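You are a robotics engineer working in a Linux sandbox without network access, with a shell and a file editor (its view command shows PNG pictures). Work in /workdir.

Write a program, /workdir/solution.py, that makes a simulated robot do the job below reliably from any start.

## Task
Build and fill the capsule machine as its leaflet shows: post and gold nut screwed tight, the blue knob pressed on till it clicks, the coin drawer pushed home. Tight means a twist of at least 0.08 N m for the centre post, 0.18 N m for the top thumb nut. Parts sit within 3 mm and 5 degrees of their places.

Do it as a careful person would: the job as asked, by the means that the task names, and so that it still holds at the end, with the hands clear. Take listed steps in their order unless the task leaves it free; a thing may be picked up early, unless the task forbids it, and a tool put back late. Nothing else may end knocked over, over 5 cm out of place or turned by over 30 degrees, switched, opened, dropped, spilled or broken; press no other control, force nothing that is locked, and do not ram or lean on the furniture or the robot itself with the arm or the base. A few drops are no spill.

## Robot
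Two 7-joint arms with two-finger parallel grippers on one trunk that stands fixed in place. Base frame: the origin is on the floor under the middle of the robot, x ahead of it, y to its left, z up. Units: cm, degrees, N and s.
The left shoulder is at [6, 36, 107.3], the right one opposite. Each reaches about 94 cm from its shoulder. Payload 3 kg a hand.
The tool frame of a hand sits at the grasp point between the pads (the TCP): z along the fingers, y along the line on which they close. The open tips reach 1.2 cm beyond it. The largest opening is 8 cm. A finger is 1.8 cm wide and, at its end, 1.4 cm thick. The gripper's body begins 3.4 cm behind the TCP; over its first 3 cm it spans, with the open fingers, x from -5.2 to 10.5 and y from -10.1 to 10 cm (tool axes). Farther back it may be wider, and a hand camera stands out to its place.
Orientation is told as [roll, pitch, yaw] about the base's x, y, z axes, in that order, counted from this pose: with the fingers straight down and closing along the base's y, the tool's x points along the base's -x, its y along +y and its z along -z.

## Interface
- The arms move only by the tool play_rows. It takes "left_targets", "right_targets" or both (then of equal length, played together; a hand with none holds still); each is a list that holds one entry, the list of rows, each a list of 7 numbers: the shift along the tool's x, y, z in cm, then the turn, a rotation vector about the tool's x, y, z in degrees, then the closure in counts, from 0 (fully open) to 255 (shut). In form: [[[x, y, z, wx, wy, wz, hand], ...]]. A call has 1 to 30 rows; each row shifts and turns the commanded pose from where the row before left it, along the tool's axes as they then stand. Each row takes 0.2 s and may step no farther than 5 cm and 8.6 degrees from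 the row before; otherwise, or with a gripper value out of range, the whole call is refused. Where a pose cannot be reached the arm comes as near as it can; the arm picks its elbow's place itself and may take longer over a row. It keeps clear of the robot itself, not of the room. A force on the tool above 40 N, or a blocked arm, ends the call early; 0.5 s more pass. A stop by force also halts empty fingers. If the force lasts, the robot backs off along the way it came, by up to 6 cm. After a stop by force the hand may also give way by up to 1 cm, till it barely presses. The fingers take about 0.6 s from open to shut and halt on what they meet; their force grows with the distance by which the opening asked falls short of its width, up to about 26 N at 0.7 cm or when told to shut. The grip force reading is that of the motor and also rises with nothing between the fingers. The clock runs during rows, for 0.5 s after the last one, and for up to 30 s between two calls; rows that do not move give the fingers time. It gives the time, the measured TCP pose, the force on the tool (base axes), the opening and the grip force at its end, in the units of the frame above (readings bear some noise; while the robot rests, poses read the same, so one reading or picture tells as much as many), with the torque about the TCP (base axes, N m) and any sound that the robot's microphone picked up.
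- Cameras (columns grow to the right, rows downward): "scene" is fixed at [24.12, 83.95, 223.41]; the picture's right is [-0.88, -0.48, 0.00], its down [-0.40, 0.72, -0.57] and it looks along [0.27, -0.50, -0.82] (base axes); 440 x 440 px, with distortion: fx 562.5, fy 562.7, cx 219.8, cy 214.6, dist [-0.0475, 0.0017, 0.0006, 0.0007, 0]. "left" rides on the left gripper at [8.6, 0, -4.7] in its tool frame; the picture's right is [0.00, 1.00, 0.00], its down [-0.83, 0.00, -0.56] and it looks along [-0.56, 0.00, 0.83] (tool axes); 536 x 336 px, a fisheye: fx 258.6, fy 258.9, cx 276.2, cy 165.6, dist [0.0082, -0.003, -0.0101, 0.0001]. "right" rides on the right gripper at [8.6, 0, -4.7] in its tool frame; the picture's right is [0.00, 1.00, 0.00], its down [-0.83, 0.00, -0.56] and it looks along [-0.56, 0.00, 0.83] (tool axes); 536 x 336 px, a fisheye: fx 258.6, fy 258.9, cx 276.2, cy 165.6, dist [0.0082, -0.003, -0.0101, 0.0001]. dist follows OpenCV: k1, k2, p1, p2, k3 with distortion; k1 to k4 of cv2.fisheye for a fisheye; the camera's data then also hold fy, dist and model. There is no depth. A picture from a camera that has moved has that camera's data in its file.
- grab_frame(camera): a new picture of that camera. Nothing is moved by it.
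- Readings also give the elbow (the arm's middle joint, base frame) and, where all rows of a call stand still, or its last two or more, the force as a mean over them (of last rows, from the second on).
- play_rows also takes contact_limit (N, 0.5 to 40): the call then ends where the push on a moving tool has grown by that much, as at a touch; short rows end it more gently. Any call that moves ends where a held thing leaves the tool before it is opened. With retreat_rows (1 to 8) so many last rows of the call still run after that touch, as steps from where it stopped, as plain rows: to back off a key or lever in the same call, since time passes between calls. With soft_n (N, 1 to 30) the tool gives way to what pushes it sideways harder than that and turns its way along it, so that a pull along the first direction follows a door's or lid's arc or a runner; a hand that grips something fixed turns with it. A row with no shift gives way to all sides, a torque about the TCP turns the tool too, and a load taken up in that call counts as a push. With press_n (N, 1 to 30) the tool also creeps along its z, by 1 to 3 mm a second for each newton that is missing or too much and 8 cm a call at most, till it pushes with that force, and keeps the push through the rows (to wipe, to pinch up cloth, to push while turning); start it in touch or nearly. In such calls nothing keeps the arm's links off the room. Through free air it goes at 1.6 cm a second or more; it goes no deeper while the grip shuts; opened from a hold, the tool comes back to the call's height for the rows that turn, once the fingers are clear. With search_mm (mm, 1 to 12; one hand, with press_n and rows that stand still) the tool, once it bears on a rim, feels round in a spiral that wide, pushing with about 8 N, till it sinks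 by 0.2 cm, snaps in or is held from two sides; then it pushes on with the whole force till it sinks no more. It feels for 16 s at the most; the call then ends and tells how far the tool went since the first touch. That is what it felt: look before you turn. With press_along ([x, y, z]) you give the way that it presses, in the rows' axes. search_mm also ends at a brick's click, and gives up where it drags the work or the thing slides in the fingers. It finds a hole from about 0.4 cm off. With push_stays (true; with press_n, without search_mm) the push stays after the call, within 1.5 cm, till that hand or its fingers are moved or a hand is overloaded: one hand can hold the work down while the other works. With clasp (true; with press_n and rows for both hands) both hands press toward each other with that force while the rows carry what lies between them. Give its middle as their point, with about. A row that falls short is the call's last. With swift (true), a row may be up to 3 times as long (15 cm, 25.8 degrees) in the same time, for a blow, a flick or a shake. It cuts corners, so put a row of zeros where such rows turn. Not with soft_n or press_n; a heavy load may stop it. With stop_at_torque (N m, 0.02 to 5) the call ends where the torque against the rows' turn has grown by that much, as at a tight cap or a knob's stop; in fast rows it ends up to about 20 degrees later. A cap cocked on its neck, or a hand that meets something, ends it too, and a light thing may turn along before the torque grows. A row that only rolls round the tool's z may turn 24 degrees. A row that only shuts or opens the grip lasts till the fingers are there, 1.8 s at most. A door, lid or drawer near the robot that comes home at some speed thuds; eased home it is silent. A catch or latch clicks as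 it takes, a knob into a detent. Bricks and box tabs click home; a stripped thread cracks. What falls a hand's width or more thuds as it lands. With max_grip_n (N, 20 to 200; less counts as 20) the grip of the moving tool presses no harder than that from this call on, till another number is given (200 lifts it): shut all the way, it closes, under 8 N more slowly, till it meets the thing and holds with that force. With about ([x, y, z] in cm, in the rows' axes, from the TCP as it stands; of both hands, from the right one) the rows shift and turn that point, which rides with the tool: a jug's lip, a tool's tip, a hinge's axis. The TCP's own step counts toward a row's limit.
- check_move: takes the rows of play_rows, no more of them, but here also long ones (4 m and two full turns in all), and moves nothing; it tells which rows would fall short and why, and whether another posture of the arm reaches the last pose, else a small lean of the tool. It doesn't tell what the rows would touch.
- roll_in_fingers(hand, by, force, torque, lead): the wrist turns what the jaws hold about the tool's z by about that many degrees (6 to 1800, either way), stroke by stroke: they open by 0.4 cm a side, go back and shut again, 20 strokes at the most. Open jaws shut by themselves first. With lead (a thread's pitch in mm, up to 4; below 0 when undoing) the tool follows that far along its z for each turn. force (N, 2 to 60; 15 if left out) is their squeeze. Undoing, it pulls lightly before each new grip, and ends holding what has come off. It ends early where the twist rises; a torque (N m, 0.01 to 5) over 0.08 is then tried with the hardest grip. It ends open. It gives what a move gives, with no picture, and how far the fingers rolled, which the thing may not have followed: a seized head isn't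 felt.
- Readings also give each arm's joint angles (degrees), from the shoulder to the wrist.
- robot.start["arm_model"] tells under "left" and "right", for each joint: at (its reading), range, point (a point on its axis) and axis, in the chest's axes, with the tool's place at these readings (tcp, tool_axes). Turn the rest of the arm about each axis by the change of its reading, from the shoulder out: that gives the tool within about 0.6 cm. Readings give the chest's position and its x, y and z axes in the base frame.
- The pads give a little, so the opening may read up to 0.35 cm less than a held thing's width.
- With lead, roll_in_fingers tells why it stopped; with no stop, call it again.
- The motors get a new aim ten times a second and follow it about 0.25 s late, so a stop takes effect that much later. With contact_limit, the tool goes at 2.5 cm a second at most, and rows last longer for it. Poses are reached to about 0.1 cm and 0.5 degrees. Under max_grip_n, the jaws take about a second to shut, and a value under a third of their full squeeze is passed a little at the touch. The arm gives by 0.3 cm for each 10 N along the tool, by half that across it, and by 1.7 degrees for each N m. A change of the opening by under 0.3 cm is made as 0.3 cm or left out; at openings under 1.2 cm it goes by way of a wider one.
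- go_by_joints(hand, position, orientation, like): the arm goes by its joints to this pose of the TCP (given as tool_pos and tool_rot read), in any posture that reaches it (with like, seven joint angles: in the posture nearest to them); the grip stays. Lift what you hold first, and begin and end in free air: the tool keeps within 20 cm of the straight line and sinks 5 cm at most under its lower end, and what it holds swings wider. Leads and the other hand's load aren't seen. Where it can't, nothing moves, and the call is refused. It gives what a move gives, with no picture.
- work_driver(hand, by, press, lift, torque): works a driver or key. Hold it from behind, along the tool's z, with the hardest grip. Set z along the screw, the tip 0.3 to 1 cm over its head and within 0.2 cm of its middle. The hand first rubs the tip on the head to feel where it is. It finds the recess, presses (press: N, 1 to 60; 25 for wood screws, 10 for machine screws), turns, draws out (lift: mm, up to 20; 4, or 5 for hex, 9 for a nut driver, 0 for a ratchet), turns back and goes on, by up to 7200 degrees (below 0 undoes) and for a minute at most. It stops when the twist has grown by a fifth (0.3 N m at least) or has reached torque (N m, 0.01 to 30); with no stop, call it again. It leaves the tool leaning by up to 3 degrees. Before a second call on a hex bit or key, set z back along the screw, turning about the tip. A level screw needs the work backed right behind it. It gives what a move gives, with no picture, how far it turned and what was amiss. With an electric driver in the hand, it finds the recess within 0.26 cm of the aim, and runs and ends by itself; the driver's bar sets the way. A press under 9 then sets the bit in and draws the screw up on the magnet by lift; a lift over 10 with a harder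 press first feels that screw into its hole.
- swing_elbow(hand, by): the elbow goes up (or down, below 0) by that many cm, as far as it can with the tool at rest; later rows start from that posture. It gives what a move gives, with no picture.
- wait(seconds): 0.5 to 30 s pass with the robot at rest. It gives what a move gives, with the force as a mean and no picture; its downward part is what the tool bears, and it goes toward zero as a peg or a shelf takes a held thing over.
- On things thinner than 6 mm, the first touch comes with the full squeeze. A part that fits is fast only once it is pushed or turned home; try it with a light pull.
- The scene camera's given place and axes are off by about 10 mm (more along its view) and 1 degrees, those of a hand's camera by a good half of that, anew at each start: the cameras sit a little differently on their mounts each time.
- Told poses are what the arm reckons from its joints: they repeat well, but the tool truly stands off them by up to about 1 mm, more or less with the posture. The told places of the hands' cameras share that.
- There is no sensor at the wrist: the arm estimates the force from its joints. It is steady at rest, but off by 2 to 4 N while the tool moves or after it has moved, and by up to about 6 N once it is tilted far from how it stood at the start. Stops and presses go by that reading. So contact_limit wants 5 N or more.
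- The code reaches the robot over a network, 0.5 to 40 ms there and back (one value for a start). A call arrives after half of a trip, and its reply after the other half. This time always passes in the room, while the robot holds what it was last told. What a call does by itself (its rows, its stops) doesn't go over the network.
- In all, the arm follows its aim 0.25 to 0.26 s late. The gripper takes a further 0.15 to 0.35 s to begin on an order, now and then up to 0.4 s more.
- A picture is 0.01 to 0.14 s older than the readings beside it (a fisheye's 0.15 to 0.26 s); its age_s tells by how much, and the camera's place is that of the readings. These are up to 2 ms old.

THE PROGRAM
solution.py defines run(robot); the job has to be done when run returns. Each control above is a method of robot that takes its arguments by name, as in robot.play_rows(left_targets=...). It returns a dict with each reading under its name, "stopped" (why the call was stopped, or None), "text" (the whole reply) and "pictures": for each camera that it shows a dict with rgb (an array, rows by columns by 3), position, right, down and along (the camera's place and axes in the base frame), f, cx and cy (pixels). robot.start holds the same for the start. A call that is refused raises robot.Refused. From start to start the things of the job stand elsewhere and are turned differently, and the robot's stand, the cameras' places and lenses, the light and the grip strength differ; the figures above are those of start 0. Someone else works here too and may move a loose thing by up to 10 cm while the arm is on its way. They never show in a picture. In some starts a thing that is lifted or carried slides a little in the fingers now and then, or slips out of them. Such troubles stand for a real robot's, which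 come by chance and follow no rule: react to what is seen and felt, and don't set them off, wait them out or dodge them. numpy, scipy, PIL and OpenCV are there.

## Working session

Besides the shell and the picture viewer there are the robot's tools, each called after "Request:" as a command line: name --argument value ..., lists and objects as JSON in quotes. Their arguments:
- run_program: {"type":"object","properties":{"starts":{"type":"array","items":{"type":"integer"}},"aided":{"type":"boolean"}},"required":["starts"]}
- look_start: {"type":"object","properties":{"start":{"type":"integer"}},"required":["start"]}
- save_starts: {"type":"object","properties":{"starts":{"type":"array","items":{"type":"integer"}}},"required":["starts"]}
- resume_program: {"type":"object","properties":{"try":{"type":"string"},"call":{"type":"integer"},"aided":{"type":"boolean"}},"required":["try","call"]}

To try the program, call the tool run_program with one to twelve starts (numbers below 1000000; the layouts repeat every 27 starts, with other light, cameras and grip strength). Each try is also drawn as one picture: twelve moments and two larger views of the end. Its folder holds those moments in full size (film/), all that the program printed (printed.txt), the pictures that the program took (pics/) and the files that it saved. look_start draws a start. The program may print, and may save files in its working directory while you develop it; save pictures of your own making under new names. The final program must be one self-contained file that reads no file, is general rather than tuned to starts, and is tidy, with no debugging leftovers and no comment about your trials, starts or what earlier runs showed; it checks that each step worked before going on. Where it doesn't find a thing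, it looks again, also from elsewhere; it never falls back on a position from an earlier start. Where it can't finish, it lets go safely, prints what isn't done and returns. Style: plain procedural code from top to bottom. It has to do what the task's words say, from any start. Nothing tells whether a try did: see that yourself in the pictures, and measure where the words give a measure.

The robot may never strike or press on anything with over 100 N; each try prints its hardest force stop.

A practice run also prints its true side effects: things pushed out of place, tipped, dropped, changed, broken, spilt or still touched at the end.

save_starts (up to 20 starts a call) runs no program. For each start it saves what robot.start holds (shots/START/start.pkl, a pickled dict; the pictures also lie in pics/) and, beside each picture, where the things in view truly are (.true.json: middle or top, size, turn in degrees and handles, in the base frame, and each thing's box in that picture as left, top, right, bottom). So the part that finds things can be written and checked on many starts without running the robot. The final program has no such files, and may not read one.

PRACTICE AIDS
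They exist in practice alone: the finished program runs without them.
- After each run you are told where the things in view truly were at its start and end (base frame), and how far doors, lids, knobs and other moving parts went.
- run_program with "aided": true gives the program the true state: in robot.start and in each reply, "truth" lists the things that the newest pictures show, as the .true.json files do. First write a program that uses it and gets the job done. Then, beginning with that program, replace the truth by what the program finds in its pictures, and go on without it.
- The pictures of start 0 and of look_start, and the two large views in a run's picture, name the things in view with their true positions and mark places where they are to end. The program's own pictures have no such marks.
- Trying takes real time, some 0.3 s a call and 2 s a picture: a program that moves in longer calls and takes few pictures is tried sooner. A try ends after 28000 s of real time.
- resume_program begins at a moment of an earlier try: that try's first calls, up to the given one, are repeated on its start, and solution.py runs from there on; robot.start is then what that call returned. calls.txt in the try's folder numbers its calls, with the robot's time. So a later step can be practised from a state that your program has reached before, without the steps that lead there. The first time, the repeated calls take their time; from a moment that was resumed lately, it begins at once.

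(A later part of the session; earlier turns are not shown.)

```bash
cd /workdir; cat src/30_vision.py src/40_find.py
```

```text
# ---------------------------------------------------------------- pictures

MOUNT = {'left': np.zeros(6), 'right': np.zeros(6)}
LEVEL = {'left': 0.0, 'right': 0.0}
BALANCE = {}
COLOURS = {'red': (-20, 15, 0.35, 1), 'wood': (18, 39, 0.14, 0.6), 'yellow': (39, 75, 0.33, 1),
           'green': (85, 155, 0.3, 1), 'table': (190, 230, 0.15, 0.42), 'blue': (208, 240, 0.5, 1),
           'grey': (-60, 300, 0, 0.13)}


def make_view(hand, picture, reading):
    """A picture with its pose and colour masks. A camera's first one sets its white balance by the blue table."""
    rgb = picture['rgb'].astype(np.float32)
    smooth = cv2.GaussianBlur(rgb, (0, 0), 0.8)
    if hand not in BALANCE:
        lit = smooth[smooth.sum(2) > 120]
        order = np.argsort(lit[:, 2] / (lit[:, 0] + 1))
        BALANCE[hand] = np.float32([101, 119, 138]) / np.median(lit[order[len(lit) * 80 // 100:len(lit) * 95 // 100]], 0)
    hue, strength, light = cv2.split(cv2.cvtColor(smooth * BALANCE[hand], cv2.COLOR_RGB2HSV))
    hue = (hue + 60) % 360 - 60
    masks = {name: (hue >= h0) & (hue <= h1) & (strength >= s0) & (strength <= s1) & (light > 20)
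             for name, (h0, h1, s0, s1) in COLOURS.items()}
    p, R = tool_pose(hand, reading)
    return {'hand': hand, 'rgb': rgb, 'masks': masks, 'strength': strength, 'dist': picture['dist'],
            'focal': np.array([picture['f'], picture['fy']]), 'middle': np.array([picture['cx'], picture['cy']]),
            'p': p, 'R': R, 'opening': reading[hand + '_width']}


def tool_pose(hand, reading):
    """The hand's place and axes, with heights levelled so that the table's top is at TABLE."""
    R = Rotation.from_euler('xyz', reading[hand + '_tool_rot'], degrees=True).as_matrix()
    return reading[hand + '_tool_pos'] + LEVEL[hand] * Z, R @ DOWN


def camera(view):
    """The camera's place and axes, from the tool's pose and the measured error of the mount."""
    mount, axes = MOUNT[view['hand']], view['R'] @ LENS_AXES
    return view['p'] + view['R'] @ LENS + axes @ mount[:3], axes @ turn(mount[3:])


def lens_factor(view, angle):
    return 1 + sum(k * angle ** (2 * i + 2) for i, k in enumerate(view['dist']))


def project(view, points):
    eye, axes = camera(view)
    q = (points - eye) @ axes
    angle = np.minimum(np.arctan2(np.hypot(q[..., 0], q[..., 1]), q[..., 2]), 1.4)[..., None]
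    return view['middle'] + view['focal'] * unit(q[..., :2]) * angle * lens_factor(view, angle)


def sight(view, pixel):
    """The direction in which a pixel looks."""
    off = (np.asarray(pixel) - view['middle']) / view['focal']
    angle = np.linalg.norm(off)
    for _ in range(5):
        angle = np.linalg.norm(off) / lens_factor(view, angle)
    return camera(view)[1] @ np.r_[unit(off) * np.sin(angle), np.cos(angle)]


def in_picture(view, pixels):
    size = np.array(view['rgb'].shape[1::-1])
    return ((pixels > 3) & (pixels < size - 4)).all(-1) & (np.linalg.norm(pixels - view['middle'], axis=-1) < 258)


def sample(image, pixels):
    pixels = pixels.astype(np.float32)
    return cv2.remap(image, pixels[..., 0], pixels[..., 1], cv2.INTER_CUBIC, borderMode=cv2.BORDER_REPLICATE)


# ---------------------------------------------------------------- fitting shapes to edges

def outline(view, thing, others):
    """The points and directions of those edges of a thing that the view shows."""
    model, eye = SHAPES[thing['kind']], camera(view)[0]
    edges = [model['edges']]
    for middle, half, _ in model['flanks']:
        to_eye = (eye - thing['p']) @ thing['R'] - middle
        for side in (-1, 1):
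            a = np.arctan2(to_eye[1], to_eye[0]) + side * np.arccos(min(1, half[0] / np.hypot(*to_eye[:2])))
            at = middle + half[0] * np.array([np.cos(a), np.sin(a), 0])
            edges.append(line(at - half * Z, at + half * Z, 0.35))
    edges = np.vstack(edges)
    points, along = edges[:, :3] @ thing['R'].T + thing['p'], edges[:, 3:] @ thing['R'].T
    seen = in_picture(view, project(view, points)) & ~hidden(points, eye, view['p'], view['R'], fingers(view['opening']), 0.15)
    for other in with_parts([thing, *others]):
        seen &= ~hidden(points, eye, other['p'], other['R'], SHAPES[other['kind']]['solids'], -0.03)
    return points[seen], along[seen]


def match_edges(view, thing, others, reach):
    """For each point of the outline: the way across it, and how far off and how sure the picture's edge is."""
    points, along = outline(view, thing, others)
    if not len(points):
        return points, np.zeros((0, 2)), np.zeros(0), np.zeros(0)
    pixels = project(view, points)
    along = unit(project(view, points + 0.01 * along) - pixels)
    across = np.c_[-along[:, 1], along[:, 0]]
    steps = np.arange(-reach - 1.5, reach + 1.6, 0.5)
    strip = pixels[:, None] + steps[:, None] * across[:, None]
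    profile = np.mean([sample(view['rgb'], strip + k * along[:, None]) for k in (-1.5, -0.5, 0.5, 1.5)], 0)
    slope = np.linalg.norm(profile[:, 3:] + profile[:, 2:-1] - profile[:, 1:-2] - profile[:, :-3], axis=2) / 2
    steps = (steps[4:-1] + steps[1:-4]) / 2
    before, here, after = slope[:, :-2], slope[:, 1:-1], slope[:, 2:]
    merit = np.sqrt(here) * (here >= after) * (here > before) * np.exp(-(steps / reach) ** 2)
    best = np.arange(len(points)), merit.argmax(1)
    a, b, c = before[best], here[best], after[best]
    offset = steps[best[1]] + np.clip(0.25 * (a - c) / np.minimum(a - 2 * b + c, -1e-6), -0.5, 0.5)
    faint = 0.25 if thing['kind'] == 'tube' else 1
    return points, across, offset, np.clip((b / faint - 4) / 16, 0, 1) * (merit[best] > 0)


def slopes(view, points, across, motions, pivot):
    """How many pixels each motion (a shift, then a turn about the pivot) carries the edges across."""
    pixels = project(view, points)
    moved = [points + 1e-3 * (m[:3] + np.cross(np.radians(m[3:]), points - pivot)) for m in motions]
    return np.stack([((project(view, q) - pixels) * across).sum(1) * 1e3 for q in moved], 1)


def solve(J, offset, weight, reach, so_far):
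    """Robust least squares for the amounts of the motions, each of which is likely to stay within 1."""
    step = np.zeros(J.shape[1])
    for _ in range(8):
        w = weight / (1 + ((J @ step - offset) / (0.25 * reach)) ** 2)
        step = np.linalg.solve((J.T * w) @ J + 0.5 * np.eye(len(step)), (J.T * w) @ offset - 0.5 * so_far)
    return step


def shifted(thing, motion, pivot):
    R = turn(motion[3:])
    return {**thing, 'p': pivot + R @ (thing['p'] - pivot) + motion[:3], 'R': R @ thing['R']}


def shifts(size, *axes):
    return [np.r_[size * a, ZERO] for a in axes]


def turns(size, *axes):
    return [np.r_[ZERO, size * a] for a in axes]


ON_TABLE = shifts(2, X, Y) + turns(15, Z)


def fit(thing, views, others, motions=ON_TABLE, reaches=(6, 4, 2.5, 1.5, 1.5), pivot=None):
    """The thing, moved till its outline lies on the pictures' edges. 'support' is the share that does."""
    pivot = thing['p'] if pivot is None else pivot
    amounts, fitted = np.zeros(len(motions)), thing
    for reach in reaches:
        rows = []
        for view in views:
            points, across, offset, weight = match_edges(view, fitted, others, reach)
            rows.append((slopes(view, points, across, motions, pivot), offset, weight))
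        J, offset, weight = (np.concatenate(part) for part in zip(*rows))
        step = solve(J, offset, weight, reach, amounts)
        amounts += step
        fitted = shifted(thing, amounts @ motions, pivot)
    agree = (np.abs(J @ step - offset) < 0.8) & (weight > 0.1)
    return {**fitted, 'support': agree.sum() / max(len(agree), 10), 'seen': len(agree)}


def calibrate(base, views, reaches=(14, 10, 7, 5, 3, 2, 1.5, 1.5)):
    """Finds the error of a camera's mount, and the base's place, from that camera's views of the base."""
    hand = views[0]['hand']
    motions = np.array(ON_TABLE + shifts(2, Z))
    spread = np.array([0.6, 0.6, 0.8, 0.8, 0.8, 0.8])
    for reach in reaches:
        rows = []
        for view in views:
            points, across, offset, weight = match_edges(view, base, [], reach)
            eye, axes = camera(view)
            of_mount = -slopes(view, points, across, shifts(1, *axes.T) + turns(1, *axes.T), eye) * spread
            rows.append((np.c_[slopes(view, points, across, motions, base['p']), of_mount], offset, weight))
        J, offset, weight = (np.concatenate(part) for part in zip(*rows))
        step = solve(J, offset, weight, reach, np.r_[np.zeros(4), MOUNT[hand] / spread])
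        base = shifted(base, step[:4] @ motions, base['p'])
        MOUNT[hand] = MOUNT[hand] + step[4:] * spread
    return {**base, 'support': np.mean((np.abs(J @ step - offset) < 0.8) & (weight > 0.1))}


# ---------------------------------------------------------------- finding things

def cover(view, p, R, hulls):
    """The pixels that convex clouds of points cover."""
    mask = np.zeros(view['rgb'].shape[:2], np.uint8)
    for hull in hulls:
        corners = cv2.convexHull(np.round(project(view, hull @ R.T + p) * 16).astype(np.int32))
        cv2.fillConvexPoly(mask, corners, 1, shift=4)
    return mask


def silhouette(view, thing):
    return cover(view, thing['p'], thing['R'], SHAPES[thing['kind']]['hulls'])


def grown(mask, pixels):
    return cv2.dilate(mask.astype(np.uint8), np.ones((2 * pixels + 1, 2 * pixels + 1), np.uint8))


def open_pixels(view, others):
    """The pixels that show neither the fingers nor any of the other things."""
    taken = grown(cover(view, view['p'], view['R'], [skin(s, 1.5) for s in fingers(view['opening'])]), 3)
    for other in with_parts(others):
        taken |= grown(silhouette(view, other), 1)
    rows, columns = np.indices(taken.shape)
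    return (in_picture(view, np.dstack([columns, rows])) & (taken == 0)).astype(np.uint8)


def colour_counts(view, thing, free):
    """How many of its pixels have the thing's colour, and how many would if nothing around it had."""
    for part in with_parts([thing])[1:]:
        free = free & ~cover(view, part['p'], part['R'], [SHAPES[part['kind']]['skin'][::3]])
    inside = silhouette(view, thing) & free
    coloured = view['masks'][SHAPES[thing['kind']]['colour']] & free
    area = cv2.countNonZero(inside)
    around = grown(inside, int(2 + 0.1 * area ** 0.5))
    return np.array([cv2.countNonZero(inside & coloured), cv2.countNonZero(inside | around & coloured)])


def colour_match(views, thing, frees):
    counts = sum(colour_counts(view, thing, free) for view, free in zip(views, frees))
    return counts[0] / (counts[1] + 20)


def colour_strength(views, thing, others):
    return np.median(np.concatenate([view['strength'][silhouette(view, thing) & open_pixels(view, others) > 0] for view in views]))


def middle_of(mask):
    m = cv2.moments(mask, True)
    return np.array([m['m10'], m['m01']]) / m['m00'] if m['m00'] else None


def on_level(view, pixel, z):
    eye, ray = camera(view)[0], sight(view, pixel)
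    return eye + ray * (z - eye[2]) / min(ray[2], -0.05)


def lay_on_blob(view, thing, blob, free):
    """Slides a thing over the table till its silhouette's middle lies on the blob's."""
    z = thing['p'][2] + SHAPES[thing['kind']]['skin'][:, 2].mean()
    for _ in range(4):
        inside = silhouette(view, thing) & free
        near = grown(inside, int(3 + 0.15 * cv2.countNonZero(inside) ** 0.5))
        here, there = middle_of(inside), middle_of(blob & near)
        if here is None or there is None:
            break
        thing = {**thing, 'p': thing['p'] + (on_level(view, there, z) - on_level(view, here, z)) * (X + Y)}
    return thing


def edge_match(view, thing, others):
    _, _, offset, weight = match_edges(view, thing, others, 4)
    return (weight * np.exp(-offset ** 2 / 6)).sum() / max(len(weight), 10)


def within_reach(p):
    return p[0] > 35 and min(np.linalg.norm((p - s)[:2]) for s in SHOULDER.values()) < 94


def find_all(kind, views, others, parts=()):
    """Every place where the views show a thing of this kind standing on the table, the best match first."""
    if kind == 'tube':
        return find_tube(views, others)
    if kind == 'post':
        posts = [fit(new_thing(kind, t['p'] + 0.5 * Z), views, others) for t in others if t['kind'] == 'holder']
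        return [post for post in posts if post['support'] > 0.35]
    model, found = SHAPES[kind], []
    frees = [open_pixels(view, others) for view in views]
    for view, free in zip(views, frees):
        count, labels, stats, middles = cv2.connectedComponentsWithStats(view['masks'][model['colour']] & free)
        for i in range(1, count):
            area = stats[i, cv2.CC_STAT_AREA]
            middle = on_level(view, middles[i], TABLE + model['skin'][:, 2].mean()) * (X + Y) + TABLE * Z
            if area < 40 or not within_reach(middle) or any(np.linalg.norm(t['p'] - middle) < 1.5 for t in found):
                continue
            if not 0.35 < area / (cv2.countNonZero(silhouette(view, new_thing(kind, middle)) & free) + 1) < 2.2:
                continue
            blob = (labels == i).astype(np.uint8)
            guesses = [lay_on_blob(view, {**new_thing(kind, middle, turn(yaw * Z)), 'parts': list(parts)}, blob, free)
                       for yaw in range(0, max(model['period'], 1), 10)]
            guess = max(guesses, key=lambda t: colour_match([view], t, [free]) + edge_match(view, t, others))
            thing = fit(guess, views, others, reaches=(8, 6, 4, 2.5, 1.5, 1.5))
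            thing['match'] = colour_match(views, thing, frees)
            if thing['match'] > 0.55 and thing['support'] > (0.62 if kind == 'holder' else 0.35):
                found.append(thing)
    found.sort(key=lambda t: -t['match'] - t['support'])
    return [t for i, t in enumerate(found) if all(np.linalg.norm(t['p'] - u['p']) > 2 for u in found[:i])]


def from_above(view, image, z, cell):
    """An image redrawn on a level grid over the working area, and that grid's points."""
    x, y = np.meshgrid(np.arange(40, 112, cell), np.arange(-55, 65, cell), indexing='ij')
    points = np.dstack([x, y, np.full_like(x, z)])
    pixels = project(view, points)
    return sample(image.astype(np.float32), pixels) * in_picture(view, pixels), points


def find_tube(views, others):
    """The clear tube shows only as the thin bright ring of its rim."""
    cell, z = 0.15, TABLE + 7.2
    radii = np.hypot(*np.mgrid[-42:43, -42:43]) * cell
    rim = np.float32(np.abs(radii - 5.65) < 0.15)
    total, count = 0, 0
    for view in views:
        light, points = from_above(view, view['rgb'].mean(2), z, cell)
        plain = (view['masks']['table'] | view['masks']['grey']) & open_pixels(view, others)
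        usable = 1 - grown(from_above(view, plain, z, cell)[0] < 0.5, 4)
        ridge = np.clip(cv2.GaussianBlur(light, (0, 0), 0.8) - cv2.GaussianBlur(light, (0, 0), 2.5), -1.5, 1.5)
        total = total + cv2.filter2D(ridge * usable, -1, rim / rim.sum())
        count = count + cv2.filter2D(np.float32(usable), -1, rim / rim.sum())
    merit = total / np.sqrt(count + 0.3)
    best = np.unravel_index(merit.argmax(), merit.shape)
    tube = fit(new_thing('tube', points[best] - 7.2 * Z), views, others, reaches=(2.5, 2, 1.5))
    return [{**tube, 'match': merit[best]}] if merit[best] > 0.45 and within_reach(tube['p']) else []


def find_clutter(views, things, height=12.5):
    """Points that wall in whatever else stands on the table: its height can't be seen, so it counts as tall."""
    bare, other = 0, 0
    for view in views:
        free = open_pixels(view, things)
        seen, points = from_above(view, view['masks']['table'] & free, TABLE, 0.5)
        bare = bare + (seen > 0.5)
        other = other + (from_above(view, ~view['masks']['table'] & free, TABLE, 0.5)[0] > 0.5)
    top = cv2.morphologyEx(np.uint8(bare > other), cv2.MORPH_OPEN, np.ones((7, 7), np.uint8))
    cv2.fillConvexPoly(top, cv2.convexHull(cv2.findNonZero(top)), 1)
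    clutter = np.uint8((other > 1) & (bare <= 0.1 * other)) & cv2.erode(top, np.ones((5, 5), np.uint8))
    clutter = cv2.morphologyEx(clutter, cv2.MORPH_OPEN, np.ones((5, 5), np.uint8))
    walls = points[clutter > cv2.erode(clutter, np.ones((3, 3), np.uint8))]
    roof = points[::2, ::2][clutter[::2, ::2] > 0] + height * Z
    return np.vstack([roof] + [walls + h * Z for h in np.linspace(0.5, height, 13)])
```

```bash
cd /workdir; cat src/50_motion.py src/60_table.py
```

```text
# ---------------------------------------------------------------- moving the hands

NOW = {}
CLOSURE = {'left': 0, 'right': 0}
HELD = {}
THINGS = []
LOST = []
CLUTTER = [np.zeros((0, 3))]


def call(robot, control, **arguments):
    NOW.update(getattr(robot, control)(**arguments))
    return NOW['stopped']


def pose(hand):
    return tool_pose(hand, NOW)


def play(robot, hand, rows, **options):
    """Plays rows of shifts and turns; returns why they stopped early, if they did."""
    for i in range(0, len(rows), 30):
        targets = [[[*map(float, row), CLOSURE[hand]] for row in rows[i:i + 30]]]
        stopped = call(robot, 'play_rows', **{hand + '_targets': targets}, **options)
        if hand in HELD and NOW[hand + '_width'] < 0.5 * HELD[hand]['width']:
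            raise Setback('it slipped out of the fingers')
        if stopped:
            return stopped
    return None


def set_opening(robot, hand, width):
    closure = int(round(255 * (1 - min(width, 8) / 8)))
    if closure != CLOSURE[hand]:
        CLOSURE[hand] = closure
        play(robot, hand, [np.zeros(6)])


def wrist_turn(hand, p, R):
    """How far the wrist is turned from the middle of its range."""
    return wrap(heading(R[:, 1]) - 90 - heading(p - SHOULDER[hand]) + (45 if hand == 'left' else -45))


def between(hand, start, goal, step, angle=8):
    """Poses on the straight way from one pose to another, turning the way that the wrist can."""
    (p0, R0), (p1, R1) = start, goal
    yaw = wrist_turn(hand, p1, R1) - wrist_turn(hand, p0, R0) + heading(p1 - SHOULDER[hand]) - heading(p0 - SHOULDER[hand])
    rest = turn_of(R0.T @ turn(-yaw * Z) @ R1)
    n = int(max(np.linalg.norm(p1 - p0) / step, np.hypot(yaw, np.linalg.norm(rest)) / angle)) + 1
    return [(p0 + s * (p1 - p0), turn(s * yaw * Z) @ R0 @ turn(s * rest)) for s in np.arange(1, n + 1) / n]


def rows_through(hand, corners, step, angle=8):
    rows, (p, R) = [], pose(hand)
    for corner in corners:
        for q, Q in between(hand, (p, R), corner, step, angle):
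            rows.append(np.r_[(q - p) @ R, turn_of(R.T @ Q)])
            p, R = q, Q
    return rows


def can_follow(robot, hand, corners):
    rows = [[*map(float, row), CLOSURE[hand]] for row in rows_through(hand, corners, 30, 45)]
    return 'every row is in reach' in robot.check_move(**{hand + '_targets': [rows[:30]]})['text']


def move(robot, hand, p, R=None, step=2.5, **options):
    return play(robot, hand, rows_through(hand, [(p, pose(hand)[1] if R is None else R)], step), **options)


def settle(robot, hand, p, R, within=0.12):
    """Goes to a pose close by, and takes out most of what is left between the hand and that pose."""
    for share in 1, 0.6, 0.6, 0.6:
        here, axes = pose(hand)
        if np.linalg.norm(here - p) < within and np.linalg.norm(turn_of(axes.T @ R)) < 0.8:
            return
        if move(robot, hand, here + (share if np.linalg.norm(here - p) < 0.25 else 1) * (p - here), R):
            break
    if np.linalg.norm(pose(hand)[0] - p) > 0.3 + within:
        raise Setback('the hand did not get to its place')


def rise(robot, hand, by):
    move(robot, hand, pose(hand)[0] + by * Z)


def without(things, thing):
    return [t for t in things if t is not thing]


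def obstacles(but=None):
    return np.vstack([surface(*without(THINGS, but)), *CLUTTER])


def clearance(hand, p, R, opening, points, load=None):
    """How near the hand, its wrist and what it holds come to the points, up to 4 cm."""
    points = points[(np.abs(points - p) < 32).all(1)]
    wrist = p - 20.7 * R[:, 2] + 8.8 * unit((SHOULDER[hand] - p) * (X + Y))
    gap = min(distance(points[np.linalg.norm(points - p + 6 * R[:, 2], axis=1) < 22], p, R, PALM),
              distance(points[np.linalg.norm(points - p, axis=1) < 11], p, R, fingers(opening)),
              distance(points[points[:, 2] > wrist[2] - 11], wrist, np.eye(3), [disc(7, -7, 7)]), 4)
    if load:
        load = placed(load, p, R)
        gap = min(gap, distance(points[np.linalg.norm(points - load['p'], axis=1) < 18], load['p'], load['R'], bulk(load)))
    return gap


def route(hand, start, goal, opening, load, points):
    """The corners of a way up, across and down that is just high enough to clear everything."""
    for z in np.arange(max(start[0][2], goal[0][2]), 112, 1.5):
        up, over = [(np.r_[p[:2], z], R) for p, R in (start, goal)]
        if all(clearance(hand, p, R, opening, points, load) > 1.3 for p, R in between(hand, up, over, 2, 10)):
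            break
    return [up, over, goal]


def travel(robot, hand, p, R):
    load = HELD.get(hand)
    corners = route(hand, pose(hand), (p, R), NOW[hand + '_width'], load, obstacles())
    if play(robot, hand, rows_through(hand, [c for corner in corners for c in (corner, corner)][:-1], 3 if load else 4.5)):
        raise Setback('the hand met something on its way')
    settle(robot, hand, p, R, 0.3)


def park(robot, hand):
    p = SHOULDER[hand] + [46, 0, -6]
    if np.linalg.norm(pose(hand)[0] - p) > 3:
        travel(robot, hand, p, hand_axes(0, 0))


def make_room(robot, hand):
    park(robot, 'left' if hand == 'right' else 'right')


def look(robot, hand):
    call(robot, 'wait', seconds=0.5)
    return make_view(hand, robot.grab_frame(camera=hand)['pictures'][hand], NOW)


def stretch(hand, p, R):
    """How far the wrist has to be from the shoulder; the arm is straight at 72 cm."""
    arm = p - 20.7 * R[:, 2] - SHOULDER[hand]
    along = arm @ R[:, 2]
    return np.hypot(along, np.sqrt(arm @ arm - along ** 2) - 8.8)


def tip_drop(R):
    """How far the fingertips reach below the TCP."""
    return 1.2 * abs(R[2, 2]) + 0.9 * abs(R[2, 0])


def awkwardness(hand, p, R, opening, points, gripped):
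    """The cost of gripping a thing near the limits of the arm or near other things; infinite if it won't do."""
    reach, twist = stretch(hand, p, R), abs(wrist_turn(hand, p, R))
    across = -p[1] * np.sign(SHOULDER[hand][1])
    gap = min(p[2] + R[2] @ middle - np.abs(R[2]) @ half - TABLE for middle, half, _ in PALM)
    if reach > 71.6 or twist > 155 or across > 20 or gap < 0.25:
        return np.inf
    under_tips = (points[:, 2] < p[2] - tip_drop(R) - 0.05) & (np.abs(points - p) < 4.5).all(1)
    gap = min(gap, clearance(hand, p, R, opening, points[~under_tips]), distance(surface(gripped), p, R, PALM) + 0.4)
    if gap < 0.25:
        return np.inf
    return (6 * max(0, 1.3 - gap) ** 2 - 0.15 * gap + 0.15 * max(0, reach - 68) ** 2
            + 0.002 * max(0, twist - 120) ** 2 + 0.02 * across + 0.6 * abs(R[2, 0]))


# ---------------------------------------------------------------- keeping track of the table

LOOKOUTS = [{'right': [(80, -20), (64, -20)], 'left': [(80, 14), (78, 30), (64, 22)]},
            {'right': [(72, -6), (74, -32), (58, -12)], 'left': [(60, 8), (73, 20), (84, 25), (70, 38)]}]


def first(kind):
    return next(t for t in THINGS if t['kind'] == kind)


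def all_but(thing=None):
    """Everything else that may show in a picture."""
    return without(THINGS, thing) + [placed(t, *pose(hand)) for hand, t in HELD.items() if t is not thing]


def view_from(robot, hand, p, R):
    make_room(robot, hand)
    travel(robot, hand, p, R)
    return look(robot, hand)


def views_from_above(robot, hand, spots):
    places = [np.array([x, y, TABLE + 22]) for x, y in spots]
    return [view_from(robot, hand, p, hand_axes(heading(p - SHOULDER[hand]) + 180, -35)) for p in places]


def take_stock(views):
    """Finds lost things in the views. The nut looks like a capsule's cup, but for its stronger colour."""
    for kinds in ['base'], ['lid'], ['wheel'], ['drawer'], ['knob'], ['holder'], ['post'], ['capsule', 'nut'], ['tube']:
        wanted = [t for kind in kinds for t in LOST if t['kind'] == kind]
        others = all_but()
        found = find_all(wanted[0]['kind'], views, others, wanted[0]['parts'])[:len(wanted)] if wanted else []
        if len(found) == len(wanted):
            if len(found) > 1:
                found.sort(key=lambda t: colour_strength(views, t, others))
            for thing, seen in zip(wanted, found):
                thing.update(p=seen['p'], R=seen['R'])
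                LOST[:] = without(LOST, thing)
                THINGS.append(thing)


def look_around(robot):
    """Looks the table over from more and more places, till nothing is lost."""
    for spots in LOOKOUTS[::-1] * 2:
        if LOST:
            take_stock([view for hand in spots if hand not in HELD for view in views_from_above(robot, hand, spots[hand])])
    if LOST:
        raise Unfinished("can't find the " + ', '.join(t['kind'] for t in LOST))


def spot_base(views):
    """Roughly where the base is, as the best of single views shows it."""
    found = [t for view in views for t in find_all('base', [view], [])]
    return max(found, key=lambda t: t['match'] + t['support'], default=None)


def views_of_base(robot, hand, base):
    views, shoulder = [], SHOULDER[hand]
    middle = base['p'] + base['R'] @ [-2, 0, 4]
    for yaw, tilt, away in (0, 20, 28), (75, 0, 24), (0, 0, 23), (-75, 0, 24), (-150, -35, 24):
        R = hand_axes(heading(middle - shoulder) + np.sign(shoulder[1]) * yaw, tilt)
        p = middle - R @ (LENS + away * LENS_AXES[:, 2])
        out = (p - shoulder) * (X + Y)
        p += max(0, TABLE + 18 - p[2]) * Z - max(0, np.linalg.norm(out) - 76) * unit(out)
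        views.append(view_from(robot, hand, p, R))
    return views


def calibrate_hand(robot, hand, base):
    """Measures a hand's camera against the base; returns the base and that camera's views of the table."""
    for spots in LOOKOUTS * 2:
        base = base or spot_base(views_from_above(robot, hand, spots[hand]))
        if not base:
            continue
        MOUNT[hand] = np.zeros(6)
        views = views_of_base(robot, hand, base)
        front, back = spot_base(views[2:3]), spot_base(views[4:])
        base = back and {**back, 'p': (back['p'] + (front or back)['p']) / 2}
        if base and (fitted := calibrate(base, views))['support'] > 0.6:
            views += views_from_above(robot, hand, LOOKOUTS[0][hand])
            base = calibrate(fitted, views, (5, 3, 2, 1.5, 1.5, 1.5))
            LEVEL[hand] = TABLE - base['p'][2]
            for item in [base, *views]:
                item['p'] = item['p'] + LEVEL[hand] * Z
            return base, views
    raise Unfinished("can't find the base")


def survey(robot):
    base = spot_base([make_view(hand, robot.start['pictures'][hand], robot.start) for hand in SHOULDER])
    base, right = calibrate_hand(robot, 'right', base)
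    base, left = calibrate_hand(robot, 'left', base)
    THINGS.append(base)
    LOST.extend(new_thing(kind, ZERO) for kind in [*SHAPES, 'capsule', 'capsule', 'capsule'] if kind != 'base')
    take_stock(right[4:] + left[4:])
    look_around(robot)
    CLUTTER.append(find_clutter(right + left, THINGS))


def refit(view, thing):
    """A thing as the view shows it near its known place, with the share of it that has its colour."""
    others = all_but(thing)
    fitted = fit(thing, [view], others, reaches=(8, 6, 4, 2.5, 1.5, 1.5))
    fitted['match'] = 1
    if thing['kind'] not in ('tube', 'post'):
        counts = colour_counts(view, fitted, open_pixels(view, others)) + 30
        fitted['match'] = counts[0] / counts[1]
    return fitted


def locate(robot, view, target):
    """Corrects the target's place by a view, and seeks whatever has left its place near it.

    Returns False if anything has been moved, so that the plan no longer holds."""
    before = target['p']
    for thing in [t for t in THINGS if np.linalg.norm(t['p'] - before) < 20]:
        fitted = refit(view, thing)
        if thing is target:
            gone = fitted['match'] < 0.5 or fitted['support'] < 0.3
        else:
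            gone = fitted['support'] < 0.35 and (fitted['match'] < 0.3 or thing['kind'] == 'tube' and fitted['seen'] > 60)
        if gone:
            THINGS[:] = without(THINGS, thing)
            LOST.append(thing)
        elif thing is target:
            thing.update(p=fitted['p'], R=fitted['R'])
    if not LOST:
        return np.linalg.norm(target['p'] - before) < 0.8
    take_stock([view])
    if LOST:
        rise(robot, view['hand'], max(0, TABLE + 25 - view['p'][2]))
        take_stock([look(robot, view['hand'])])
        look_around(robot)
    return False
```

```bash
cd /workdir; cat src/70_handling.py src/80_steps.py
```

```text
# ---------------------------------------------------------------- taking parts and seating them

# The width that the jaws read on a part, the TCP's height on it, and the least height of the fingertips.
GRIPS = {'base': (1.19, 7.75, 0), 'wheel': (2.35, 0, 1.35), 'capsule': (2.64, 2.45, 1.0), 'post': (0.55, 8.1, 0),
         'tube': (0.32, 6.6, 0), 'lid': (2.49, 3.55, 2.1), 'nut': (2.9, 0, 0.12), 'knob': (3.1, 0, 0.12),
         'drawer': (1.13, 0, 0.15)}
# A part's places on the machine, and how far off them it is looked at on its way in.
SEATS = {'wheel': ([(0, 0, 6.0)], [5 * Z]), 'capsule': ([(x, y, 6.4) for x, y in POCKETS], [3.8 * Z]),
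         'post': ([(0, 0, 8.85)], [2 * Z]), 'tube': ([(0, 0, 6.0)], [13 * Z, 2.2 * Z]),
         'lid': ([(0, 0, 12.45)], [6.5 * Z]), 'nut': ([(0, 0, 17.0)], [1.8 * Z]),
         'knob': ([(-9.36, -3.3, 4.05)], [3.5 * Z]), 'drawer': ([(-10.34, -3.29, 0.25)], [7 * Z - 5.7 * X, 0.17 * Z - 5.7 * X])}
TILTS = (0, 10, -10, 20, -20, -30, -40, -45)


def holds(kind):
    """Every way to hold a part, each as the part in the tool's frame."""
    width, height, floor = GRIPS[kind]
    for yaw in (0, 180) if kind == 'drawer' else range(0, max(SHAPES[kind]['period'], 1), 15):
        for R in (hand_axes(yaw, tilt) for tilt in TILTS):
            for off in {'tube': [5.65 * R[:, 1], -5.65 * R[:, 1]], 'drawer': [-3 * X]}.get(kind, [ZERO]):
                p = off + max(height, floor + tip_drop(R)) * Z
                yield {**relative(new_thing(kind, ZERO), p, R), 'width': width}


def holding(hold, thing, above=0):
    """The hand's pose that holds a thing in this way, so high above its place."""
    R = thing['R'] @ hold['R'].T
    return thing['p'] - R @ hold['p'] + above * Z, R


def alike(thing):
    """The thing in every turn about its own axis that makes no difference."""
    return [{**thing, 'R': thing['R'] @ turn(yaw * Z)} for yaw in range(0, 360, SHAPES[thing['kind']]['period'] or 15)]


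def ranked(hand, hold, places, room, points):
    """The places at which a hand can have a thing so held, with that much room between it and the open jaws."""
    costs = [awkwardness(hand, *holding(hold, t), hold['width'] + room, points, t) for t in places]
    return [(costs[i], places[i]) for i in np.argsort(costs) if costs[i] < np.inf]


def on_machine(seat):
    base = first('base')
    return placed(seat, base['p'], base['R'])


def free_seats(kind):
    taken = [part['p'] for part in first('base')['parts'] if part['kind'] == kind]
    return [new_thing(kind, p) for p in SEATS[kind][0] if all(np.linalg.norm(q - p) > 1 for q in taken)]


def way_to(hand, start, goal, above):
    """A rough path by which to ask whether the arm can get from one pose down to another."""
    z = max(start[0][2], goal[0][2] + above)
    return [(np.r_[start[0][:2], z], start[1]), (np.r_[goal[0][:2], z], goal[1]), goal]


def grip_options(thing, goals):
    """Ways to take a thing and put it at one of the goals, the best first. In a tight corner the jaws open
    less, or they stand off to one side of a squat thing and sweep it to their middle as they shut."""
    points, options = obstacles(thing), []
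    styles = [(2.0, 0), (1.0, 0)] + [(4.8, 1.9), (4.8, -1.9)] * (thing['kind'] in ('nut', 'knob', 'capsule'))
    for room, sweep in styles:
        for hand in SHOULDER:
            for hold in holds(thing['kind']):
                grip = {**hold, 'p': hold['p'] + sweep * Y, 'sweep': sweep, 'room': room}
                picks = ranked(hand, grip, alike(thing), room, points)[:4]
                ends = ranked(hand, hold, goals, 0.8, points)[:2] if picks and goals else [(0, None)]
                options += [(a + b + abs(room - 2) / 2, hand, grip, pick, end and holding(hold, end))
                            for a, pick in picks for b, end in ends]
        options.sort(key=lambda option: option[0])
        if options and options[0][0] < 1.5:
            break
    return options


def plan_grip(robot, thing, goals):
    """The hand and the grip of the best of those ways that the arm can follow."""
    for _, hand, grip, pick, goal in grip_options(thing, goals)[:60]:
        make_room(robot, hand)
        start = holding(grip, pick)
        if can_follow(robot, hand, way_to(hand, pose(hand), start, 7) + way_to(hand, start, goal, 7)):
            thing['R'] = pick['R']
            return hand, grip
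    return None


def take(robot, thing, hand, grip):
    """Grips a thing where it stands. Returns False if things have been moved, so that a new plan is needed."""
    set_opening(robot, hand, grip['width'] + grip['room'])
    if not locate(robot, view_from(robot, hand, *holding(grip, thing, 7)), thing):
        return False
    settle(robot, hand, *holding(grip, thing, 3.5))
    if move(robot, hand, *holding(grip, thing), step=0.5, contact_limit=8):
        raise Setback('the open fingers met something')
    if not locate(robot, look(robot, hand), thing):
        return False
    settle(robot, hand, *holding(grip, thing))
    set_opening(robot, hand, 0)
    view = look(robot, hand)
    thing['p'] = thing['p'] - grip['sweep'] * view['R'][:, 1]
    if abs(NOW[hand + '_width'] - grip['width']) > 0.25:
        set_opening(robot, hand, grip['width'] + grip['room'])
        raise Setback('the fingers did not close on it as they should')
    held = relative(refit(view, thing), *pose(hand))
    held['p'][1] = grip['p'][1] - grip['sweep']
    HELD[hand] = {**held, 'width': NOW[hand + '_width']}
    THINGS[:] = without(THINGS, thing)
    return True


def let_go(robot, hand, above=5):
    """Opens the jaws just enough and lifts them away; returns the thing as it was left."""
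    held = HELD.pop(hand)
    thing = placed(held, *pose(hand))
    set_opening(robot, hand, held['width'] + 0.8)
    rise(robot, hand, above)
    return thing


def set_down(robot, hand):
    """Leaves what the hand holds standing on the table."""
    thing = let_go(robot, hand)
    THINGS.append({**thing, 'p': np.r_[thing['p'][:2], TABLE], 'R': turn(heading(thing['R'][:, 0]) * Z)})
    locate(robot, look(robot, hand), THINGS[-1])


def free_spots(thing):
    """The thing at a few clear places where both its hand and the cameras work well."""
    points = obstacles(thing)
    points = points[points[:, 2] < TABLE + 3, :2]
    spots = [np.array([x, y, TABLE]) for x in range(62, 76, 2) for y in range(-26, 28, 2)]
    spots.sort(key=lambda p: -min(np.linalg.norm(points - p[:2], axis=1).min(), 13) + 0.02 * np.linalg.norm(p - thing['p']))
    return [{**thing, 'p': p, 'R': np.eye(3)} for p in spots[:4]]


def fetch(robot, kind):
    """Takes a part so that it can be seated; one that can't be taken so where it stands is first stood elsewhere."""
    for _ in range(6):
        seats = [t for seat in free_seats(kind) for t in alike(on_machine(seat))]
        things = sorted((t for t in THINGS if t['kind'] == kind), key=lambda t: t['p'][0])
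        thing, plan = next(((t, plan) for t in things if (plan := plan_grip(robot, t, seats))), (things[0], None))
        if plan:
            if take(robot, thing, *plan):
                return plan[0]
            continue
        spots = [t for spot in free_spots(thing) for t in alike(spot)]
        plan = plan_grip(robot, thing, spots)
        if not plan:
            raise Unfinished(f"can't get at the {kind}")
        if take(robot, thing, *plan):
            hand = plan[0]
            spot = ranked(hand, HELD[hand], spots, 0.8, obstacles())[0][1]
            travel(robot, hand, *holding(HELD[hand], spot, 3))
            check_hold(look(robot, hand))
            move(robot, hand, *holding(HELD[hand], spot, -0.1), step=0.4, contact_limit=6)
            set_down(robot, hand)
    raise Setback('it was never where it had been seen')


def check_hold(view):
    """Corrects the hold by a view, if the part has slid or turned between the fingers."""
    hand = view['hand']
    p, R = pose(hand)
    thing, others = placed(HELD[hand], p, R), all_but(HELD[hand])
    motions = shifts(0.5, R[:, 0], R[:, 2]) + turns(8, R[:, 1])
    known = fit(thing, [view], others, np.array(motions) * 0.1, (3, 2, 1.5), p)
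    slid = max((fit(shifted(thing, way * motion, p), [view], others, motions, (10, 7, 4, 2.5, 1.5, 1.5), p)
                for motion in motions for way in (-1, 0, 1)), key=lambda t: t['support'])
    if slid['support'] > known['support'] + 0.15:
        HELD[hand] = relative(slid, p, R)
        return False
    return True


def bring_over_seat(robot, hand):
    """Carries the part to just off its seat, by what the camera shows of both; returns that seat."""
    kind = HELD[hand]['kind']
    for _ in range(5):
        places = [t for seat in free_seats(kind) for t in alike(on_machine(seat))]
        options = ranked(hand, HELD[hand], places, 0.8, obstacles())
        options.sort(key=lambda o: o[0] + 0.002 * abs(wrist_turn(hand, *holding(HELD[hand], o[1])) - wrist_turn(hand, *pose(hand))))
        for _, place in options[:20]:
            if can_follow(robot, hand, way_to(hand, pose(hand), holding(HELD[hand], place), SEATS[kind][1][0][2])):
                break
        else:
            raise Setback("the hand can't take it to its seat")
        base = first('base')
        seat = relative(place, base['p'], base['R'])
        for i, off in enumerate(SEATS[kind][1]):
            stop = {**seat, 'p': seat['p'] + off}
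            (settle if i else travel)(robot, hand, *holding(HELD[hand], on_machine(stop)))
            view = look(robot, hand)
            if not (check_hold(view) & locate(robot, view, base)):
                break
            settle(robot, hand, *holding(HELD[hand], on_machine(stop)), 0.06)
        else:
            return seat
    raise Setback('it would not stay over its seat')


def press(robot, hand, force, way=-Z, **options):
    return play(robot, hand, [np.zeros(6)] * 5, press_n=force, press_along=(way @ pose(hand)[1]).tolist(), **options)


def short_of(hand, seat):
    """From the held part to its seat."""
    return on_machine(seat)['p'] - placed(HELD[hand], *pose(hand))['p']


def lower(robot, hand, seat, slack=0.25):
    """Lowers the held part on to its seat, and feels for the way in where it meets a rim."""
    for _ in range(4):
        move(robot, hand, pose(hand)[0] + (short_of(hand, seat)[2] - 0.15) * Z, step=0.4, contact_limit=6)
        if short_of(hand, seat)[2] > -slack:
            return
        press(robot, hand, 6, search_mm=3)
        if short_of(hand, seat)[2] > -slack:
            return
    raise Setback('it would not go down on to its seat')


def leave_seated(robot, hand, seat):
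    let_go(robot, hand)
    base = first('base')
    base['parts'] = base['parts'] + [seat]
    look(robot, hand)


def seat_part(robot, kind):
    hand = fetch(robot, kind)
    seat = bring_over_seat(robot, hand)
    lower(robot, hand, seat)
    leave_seated(robot, hand, seat)


# ---------------------------------------------------------------- the steps

def place_cost(base, shift, points):
    """How badly the base would stand: out of the arms' reach, in the way to the nut, or close to other things."""
    p, nut = base['p'] + shift, first('nut')['p']
    right, left, far = (np.linalg.norm((q - SHOULDER[hand])[:2]) for q, hand in ((p, 'right'), (p, 'left'), (nut, 'left')))
    to_nut, gap = (distance(q, p, base['R'], bulk(base)) for q in (nut[None], points))
    return (2 * max(0, right - 78) + 0.5 * max(0, left - 83) + max(0, np.clip(5 + 1.2 * (far - 82), 6, 11.5) - to_nut)
            + 10 * max(0, 1.3 - gap) + 0.3 * np.linalg.norm(shift) + 10 * max(0, 71 - p[0]))


def draw_base_near(robot):
    """Moves the base by a few cm if the arms need that to work on it and behind it."""
    for _ in range(4):
        base = first('base')
        points = obstacles(base)
        points = points[np.linalg.norm(points - base['p'], axis=1) < 22]
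        shift = min((r * turn(a * Z) @ X for r in range(6) for a in range(135, 271, 15)), key=lambda s: place_cost(base, s, points))
        if place_cost(base, shift, points) > place_cost(base, ZERO, points) - 1:
            return
        plan = plan_grip(robot, base, [{**base, 'p': base['p'] + shift}])
        if not plan:
            return
        if take(robot, base, *plan):
            hand = plan[0]
            p, R = pose(hand)
            rise(robot, hand, 0.6)
            move(robot, hand, p + shift + 0.6 * Z, R, step=0.5)
            move(robot, hand, p + shift, R, step=0.3)
            set_down(robot, hand)
            return


def seated(kind):
    return next(part for part in first('base')['parts'] if part['kind'] == kind)


def grip_on_axle(robot, kind, width, height, tilts, sweep):
    """Brings open jaws round the post or the nut, with room to turn them clockwise by sweep. Returns the hand."""
    for _ in range(5):
        base, part, options = first('base'), seated(kind), []
        rest = {**base, 'parts': [t for t in base['parts'] if t['kind'] not in (kind, 'post')]}
        points = np.vstack([obstacles(base), surface(rest)])
        for hand in SHOULDER:
            for tilt in tilts:
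                hold = relative(new_thing(kind, ZERO), height * Z, hand_axes(0, tilt))
                for place in alike(on_machine(part)):
                    start = holding(hold, place)
                    poses = [start, (start[0], turn(-sweep * Z) @ start[1])]
                    cost = sum(awkwardness(hand, p, R, width + 1.5, points, place) for p, R in poses)
                    options.append((cost + 0.002 * abs(wrist_turn(hand, *start) - wrist_turn(hand, *pose(hand))), hand, poses))
        for cost, hand, poses in sorted(options, key=lambda option: option[0])[:30]:
            make_room(robot, hand)
            if cost < np.inf and can_follow(robot, hand, way_to(hand, pose(hand), poses[0], 7) + poses[1:]):
                break
        else:
            raise Setback("no hand can get at it")
        p, R = poses[0]
        set_opening(robot, hand, width + 1.5)
        if locate(robot, view_from(robot, hand, p + 4 * Z, R), base):
            p = np.r_[base['p'][:2], p[2]]
            settle(robot, hand, p + 3.5 * Z, R)
            if move(robot, hand, p, R, step=0.5, contact_limit=8):
                raise Setback('the open fingers met something')
            settle(robot, hand, p, R)
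            return hand
    raise Setback('the machine would not stay in its place')


def spin_down(robot, hand, most, force, torque):
    """Screws what is between the jaws down till it bears."""
    rolled = 0
    for _ in range(8):
        stopped = call(robot, 'roll_in_fingers', hand=hand, by=min(most - rolled, 1800), force=force, torque=torque, lead=1)
        CLOSURE[hand] = int(255 * (1 - NOW[hand + '_width'] / 8))
        rolled += NOW['fingers rolled']
        if stopped and 'hold nothing' in stopped:
            raise Setback('it is not on its thread')
        if stopped and rolled > 0.6 * most or rolled > most - 10:
            break
    rise(robot, hand, 4)


def twist_on_hand(robot, hand):
    readings = []
    for _ in range(3):
        call(robot, 'wait', seconds=0.5)
        readings.append(NOW[hand + '_moment'][2])
    return np.mean(readings)


def tighten(robot, hand, width, torque, sweep):
    """Turns on by strokes till the hand, as it lets go, is relieved of that twist."""
    p, R = pose(hand)
    for _ in range(16):
        set_opening(robot, hand, 0)
        if abs(NOW[hand + '_width'] - width) > 0.3:
            raise Setback('it is not on its thread')
        idle = twist_on_hand(robot, hand)
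        for _ in range(sweep // 3):
            play(robot, hand, [np.r_[ZERO, -3 * pose(hand)[1][2]]])
            if NOW[hand + '_moment'][2] - idle > torque + 0.03:
                break
        loaded = twist_on_hand(robot, hand)
        set_opening(robot, hand, width + 1.0)
        if loaded - twist_on_hand(robot, hand) > torque:
            return
        move(robot, hand, p, turn(3 * Z) @ R)
        move(robot, hand, p, R)
    raise Setback('it does not get tight')


def screw_post(robot):
    spin_down(robot, grip_on_axle(robot, 'post', 0.55, 7.15, [0], 0), 1300, 15, 0.05)
    seated('post')['p'][2] = 8.55
    GRIPS['base'] = (1.55, 11.8, 0)
    draw_base_near(robot)
    hand = grip_on_axle(robot, 'post', 1.55, 3.25, [-40, -45], 30)
    tighten(robot, hand, 1.55, 0.14, 30)
    rise(robot, hand, 8)


def screw_nut(robot):
    spin_down(robot, grip_on_axle(robot, 'nut', 2.9, 1.2, [0], 0), 2600, 60, 0.15)
    seated('nut')['p'][2] = 16.4
    hand = grip_on_axle(robot, 'nut', 2.9, 1.35, [0], 45)
    tighten(robot, hand, 2.9, 0.23, 45)
    rise(robot, hand, 5)


def press_knob(robot):
    hand = fetch(robot, 'knob')
    seat = bring_over_seat(robot, hand)
    lower(robot, hand, seat, 0.6)
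    for force in 10, 15, 20, 25, 30:
        press(robot, hand, force)
        if 'click' in NOW['text']:
            break
    leave_seated(robot, hand, seat)


def push_drawer(robot):
    hand = fetch(robot, 'drawer')
    seat = bring_over_seat(robot, hand)
    way = first('base')['R'][:, 0]
    for limit in 6, 8:
        move(robot, hand, pose(hand)[0] + (short_of(hand, seat) @ way + 0.3) * way, step=0.3, contact_limit=limit)
        look(robot, hand)
    leave_seated(robot, hand, seat)


def run(robot):
    NOW.update(robot.start)
    survey(robot)
    draw_base_near(robot)
    for kind in ['wheel'] + 4 * ['capsule'] + ['post']:
        seat_part(robot, kind)
    screw_post(robot)
    for kind in 'tube', 'lid', 'nut':
        seat_part(robot, kind)
    screw_nut(robot)
    press_knob(robot)
    push_drawer(robot)
    for hand in SHOULDER:
        park(robot, hand)
```

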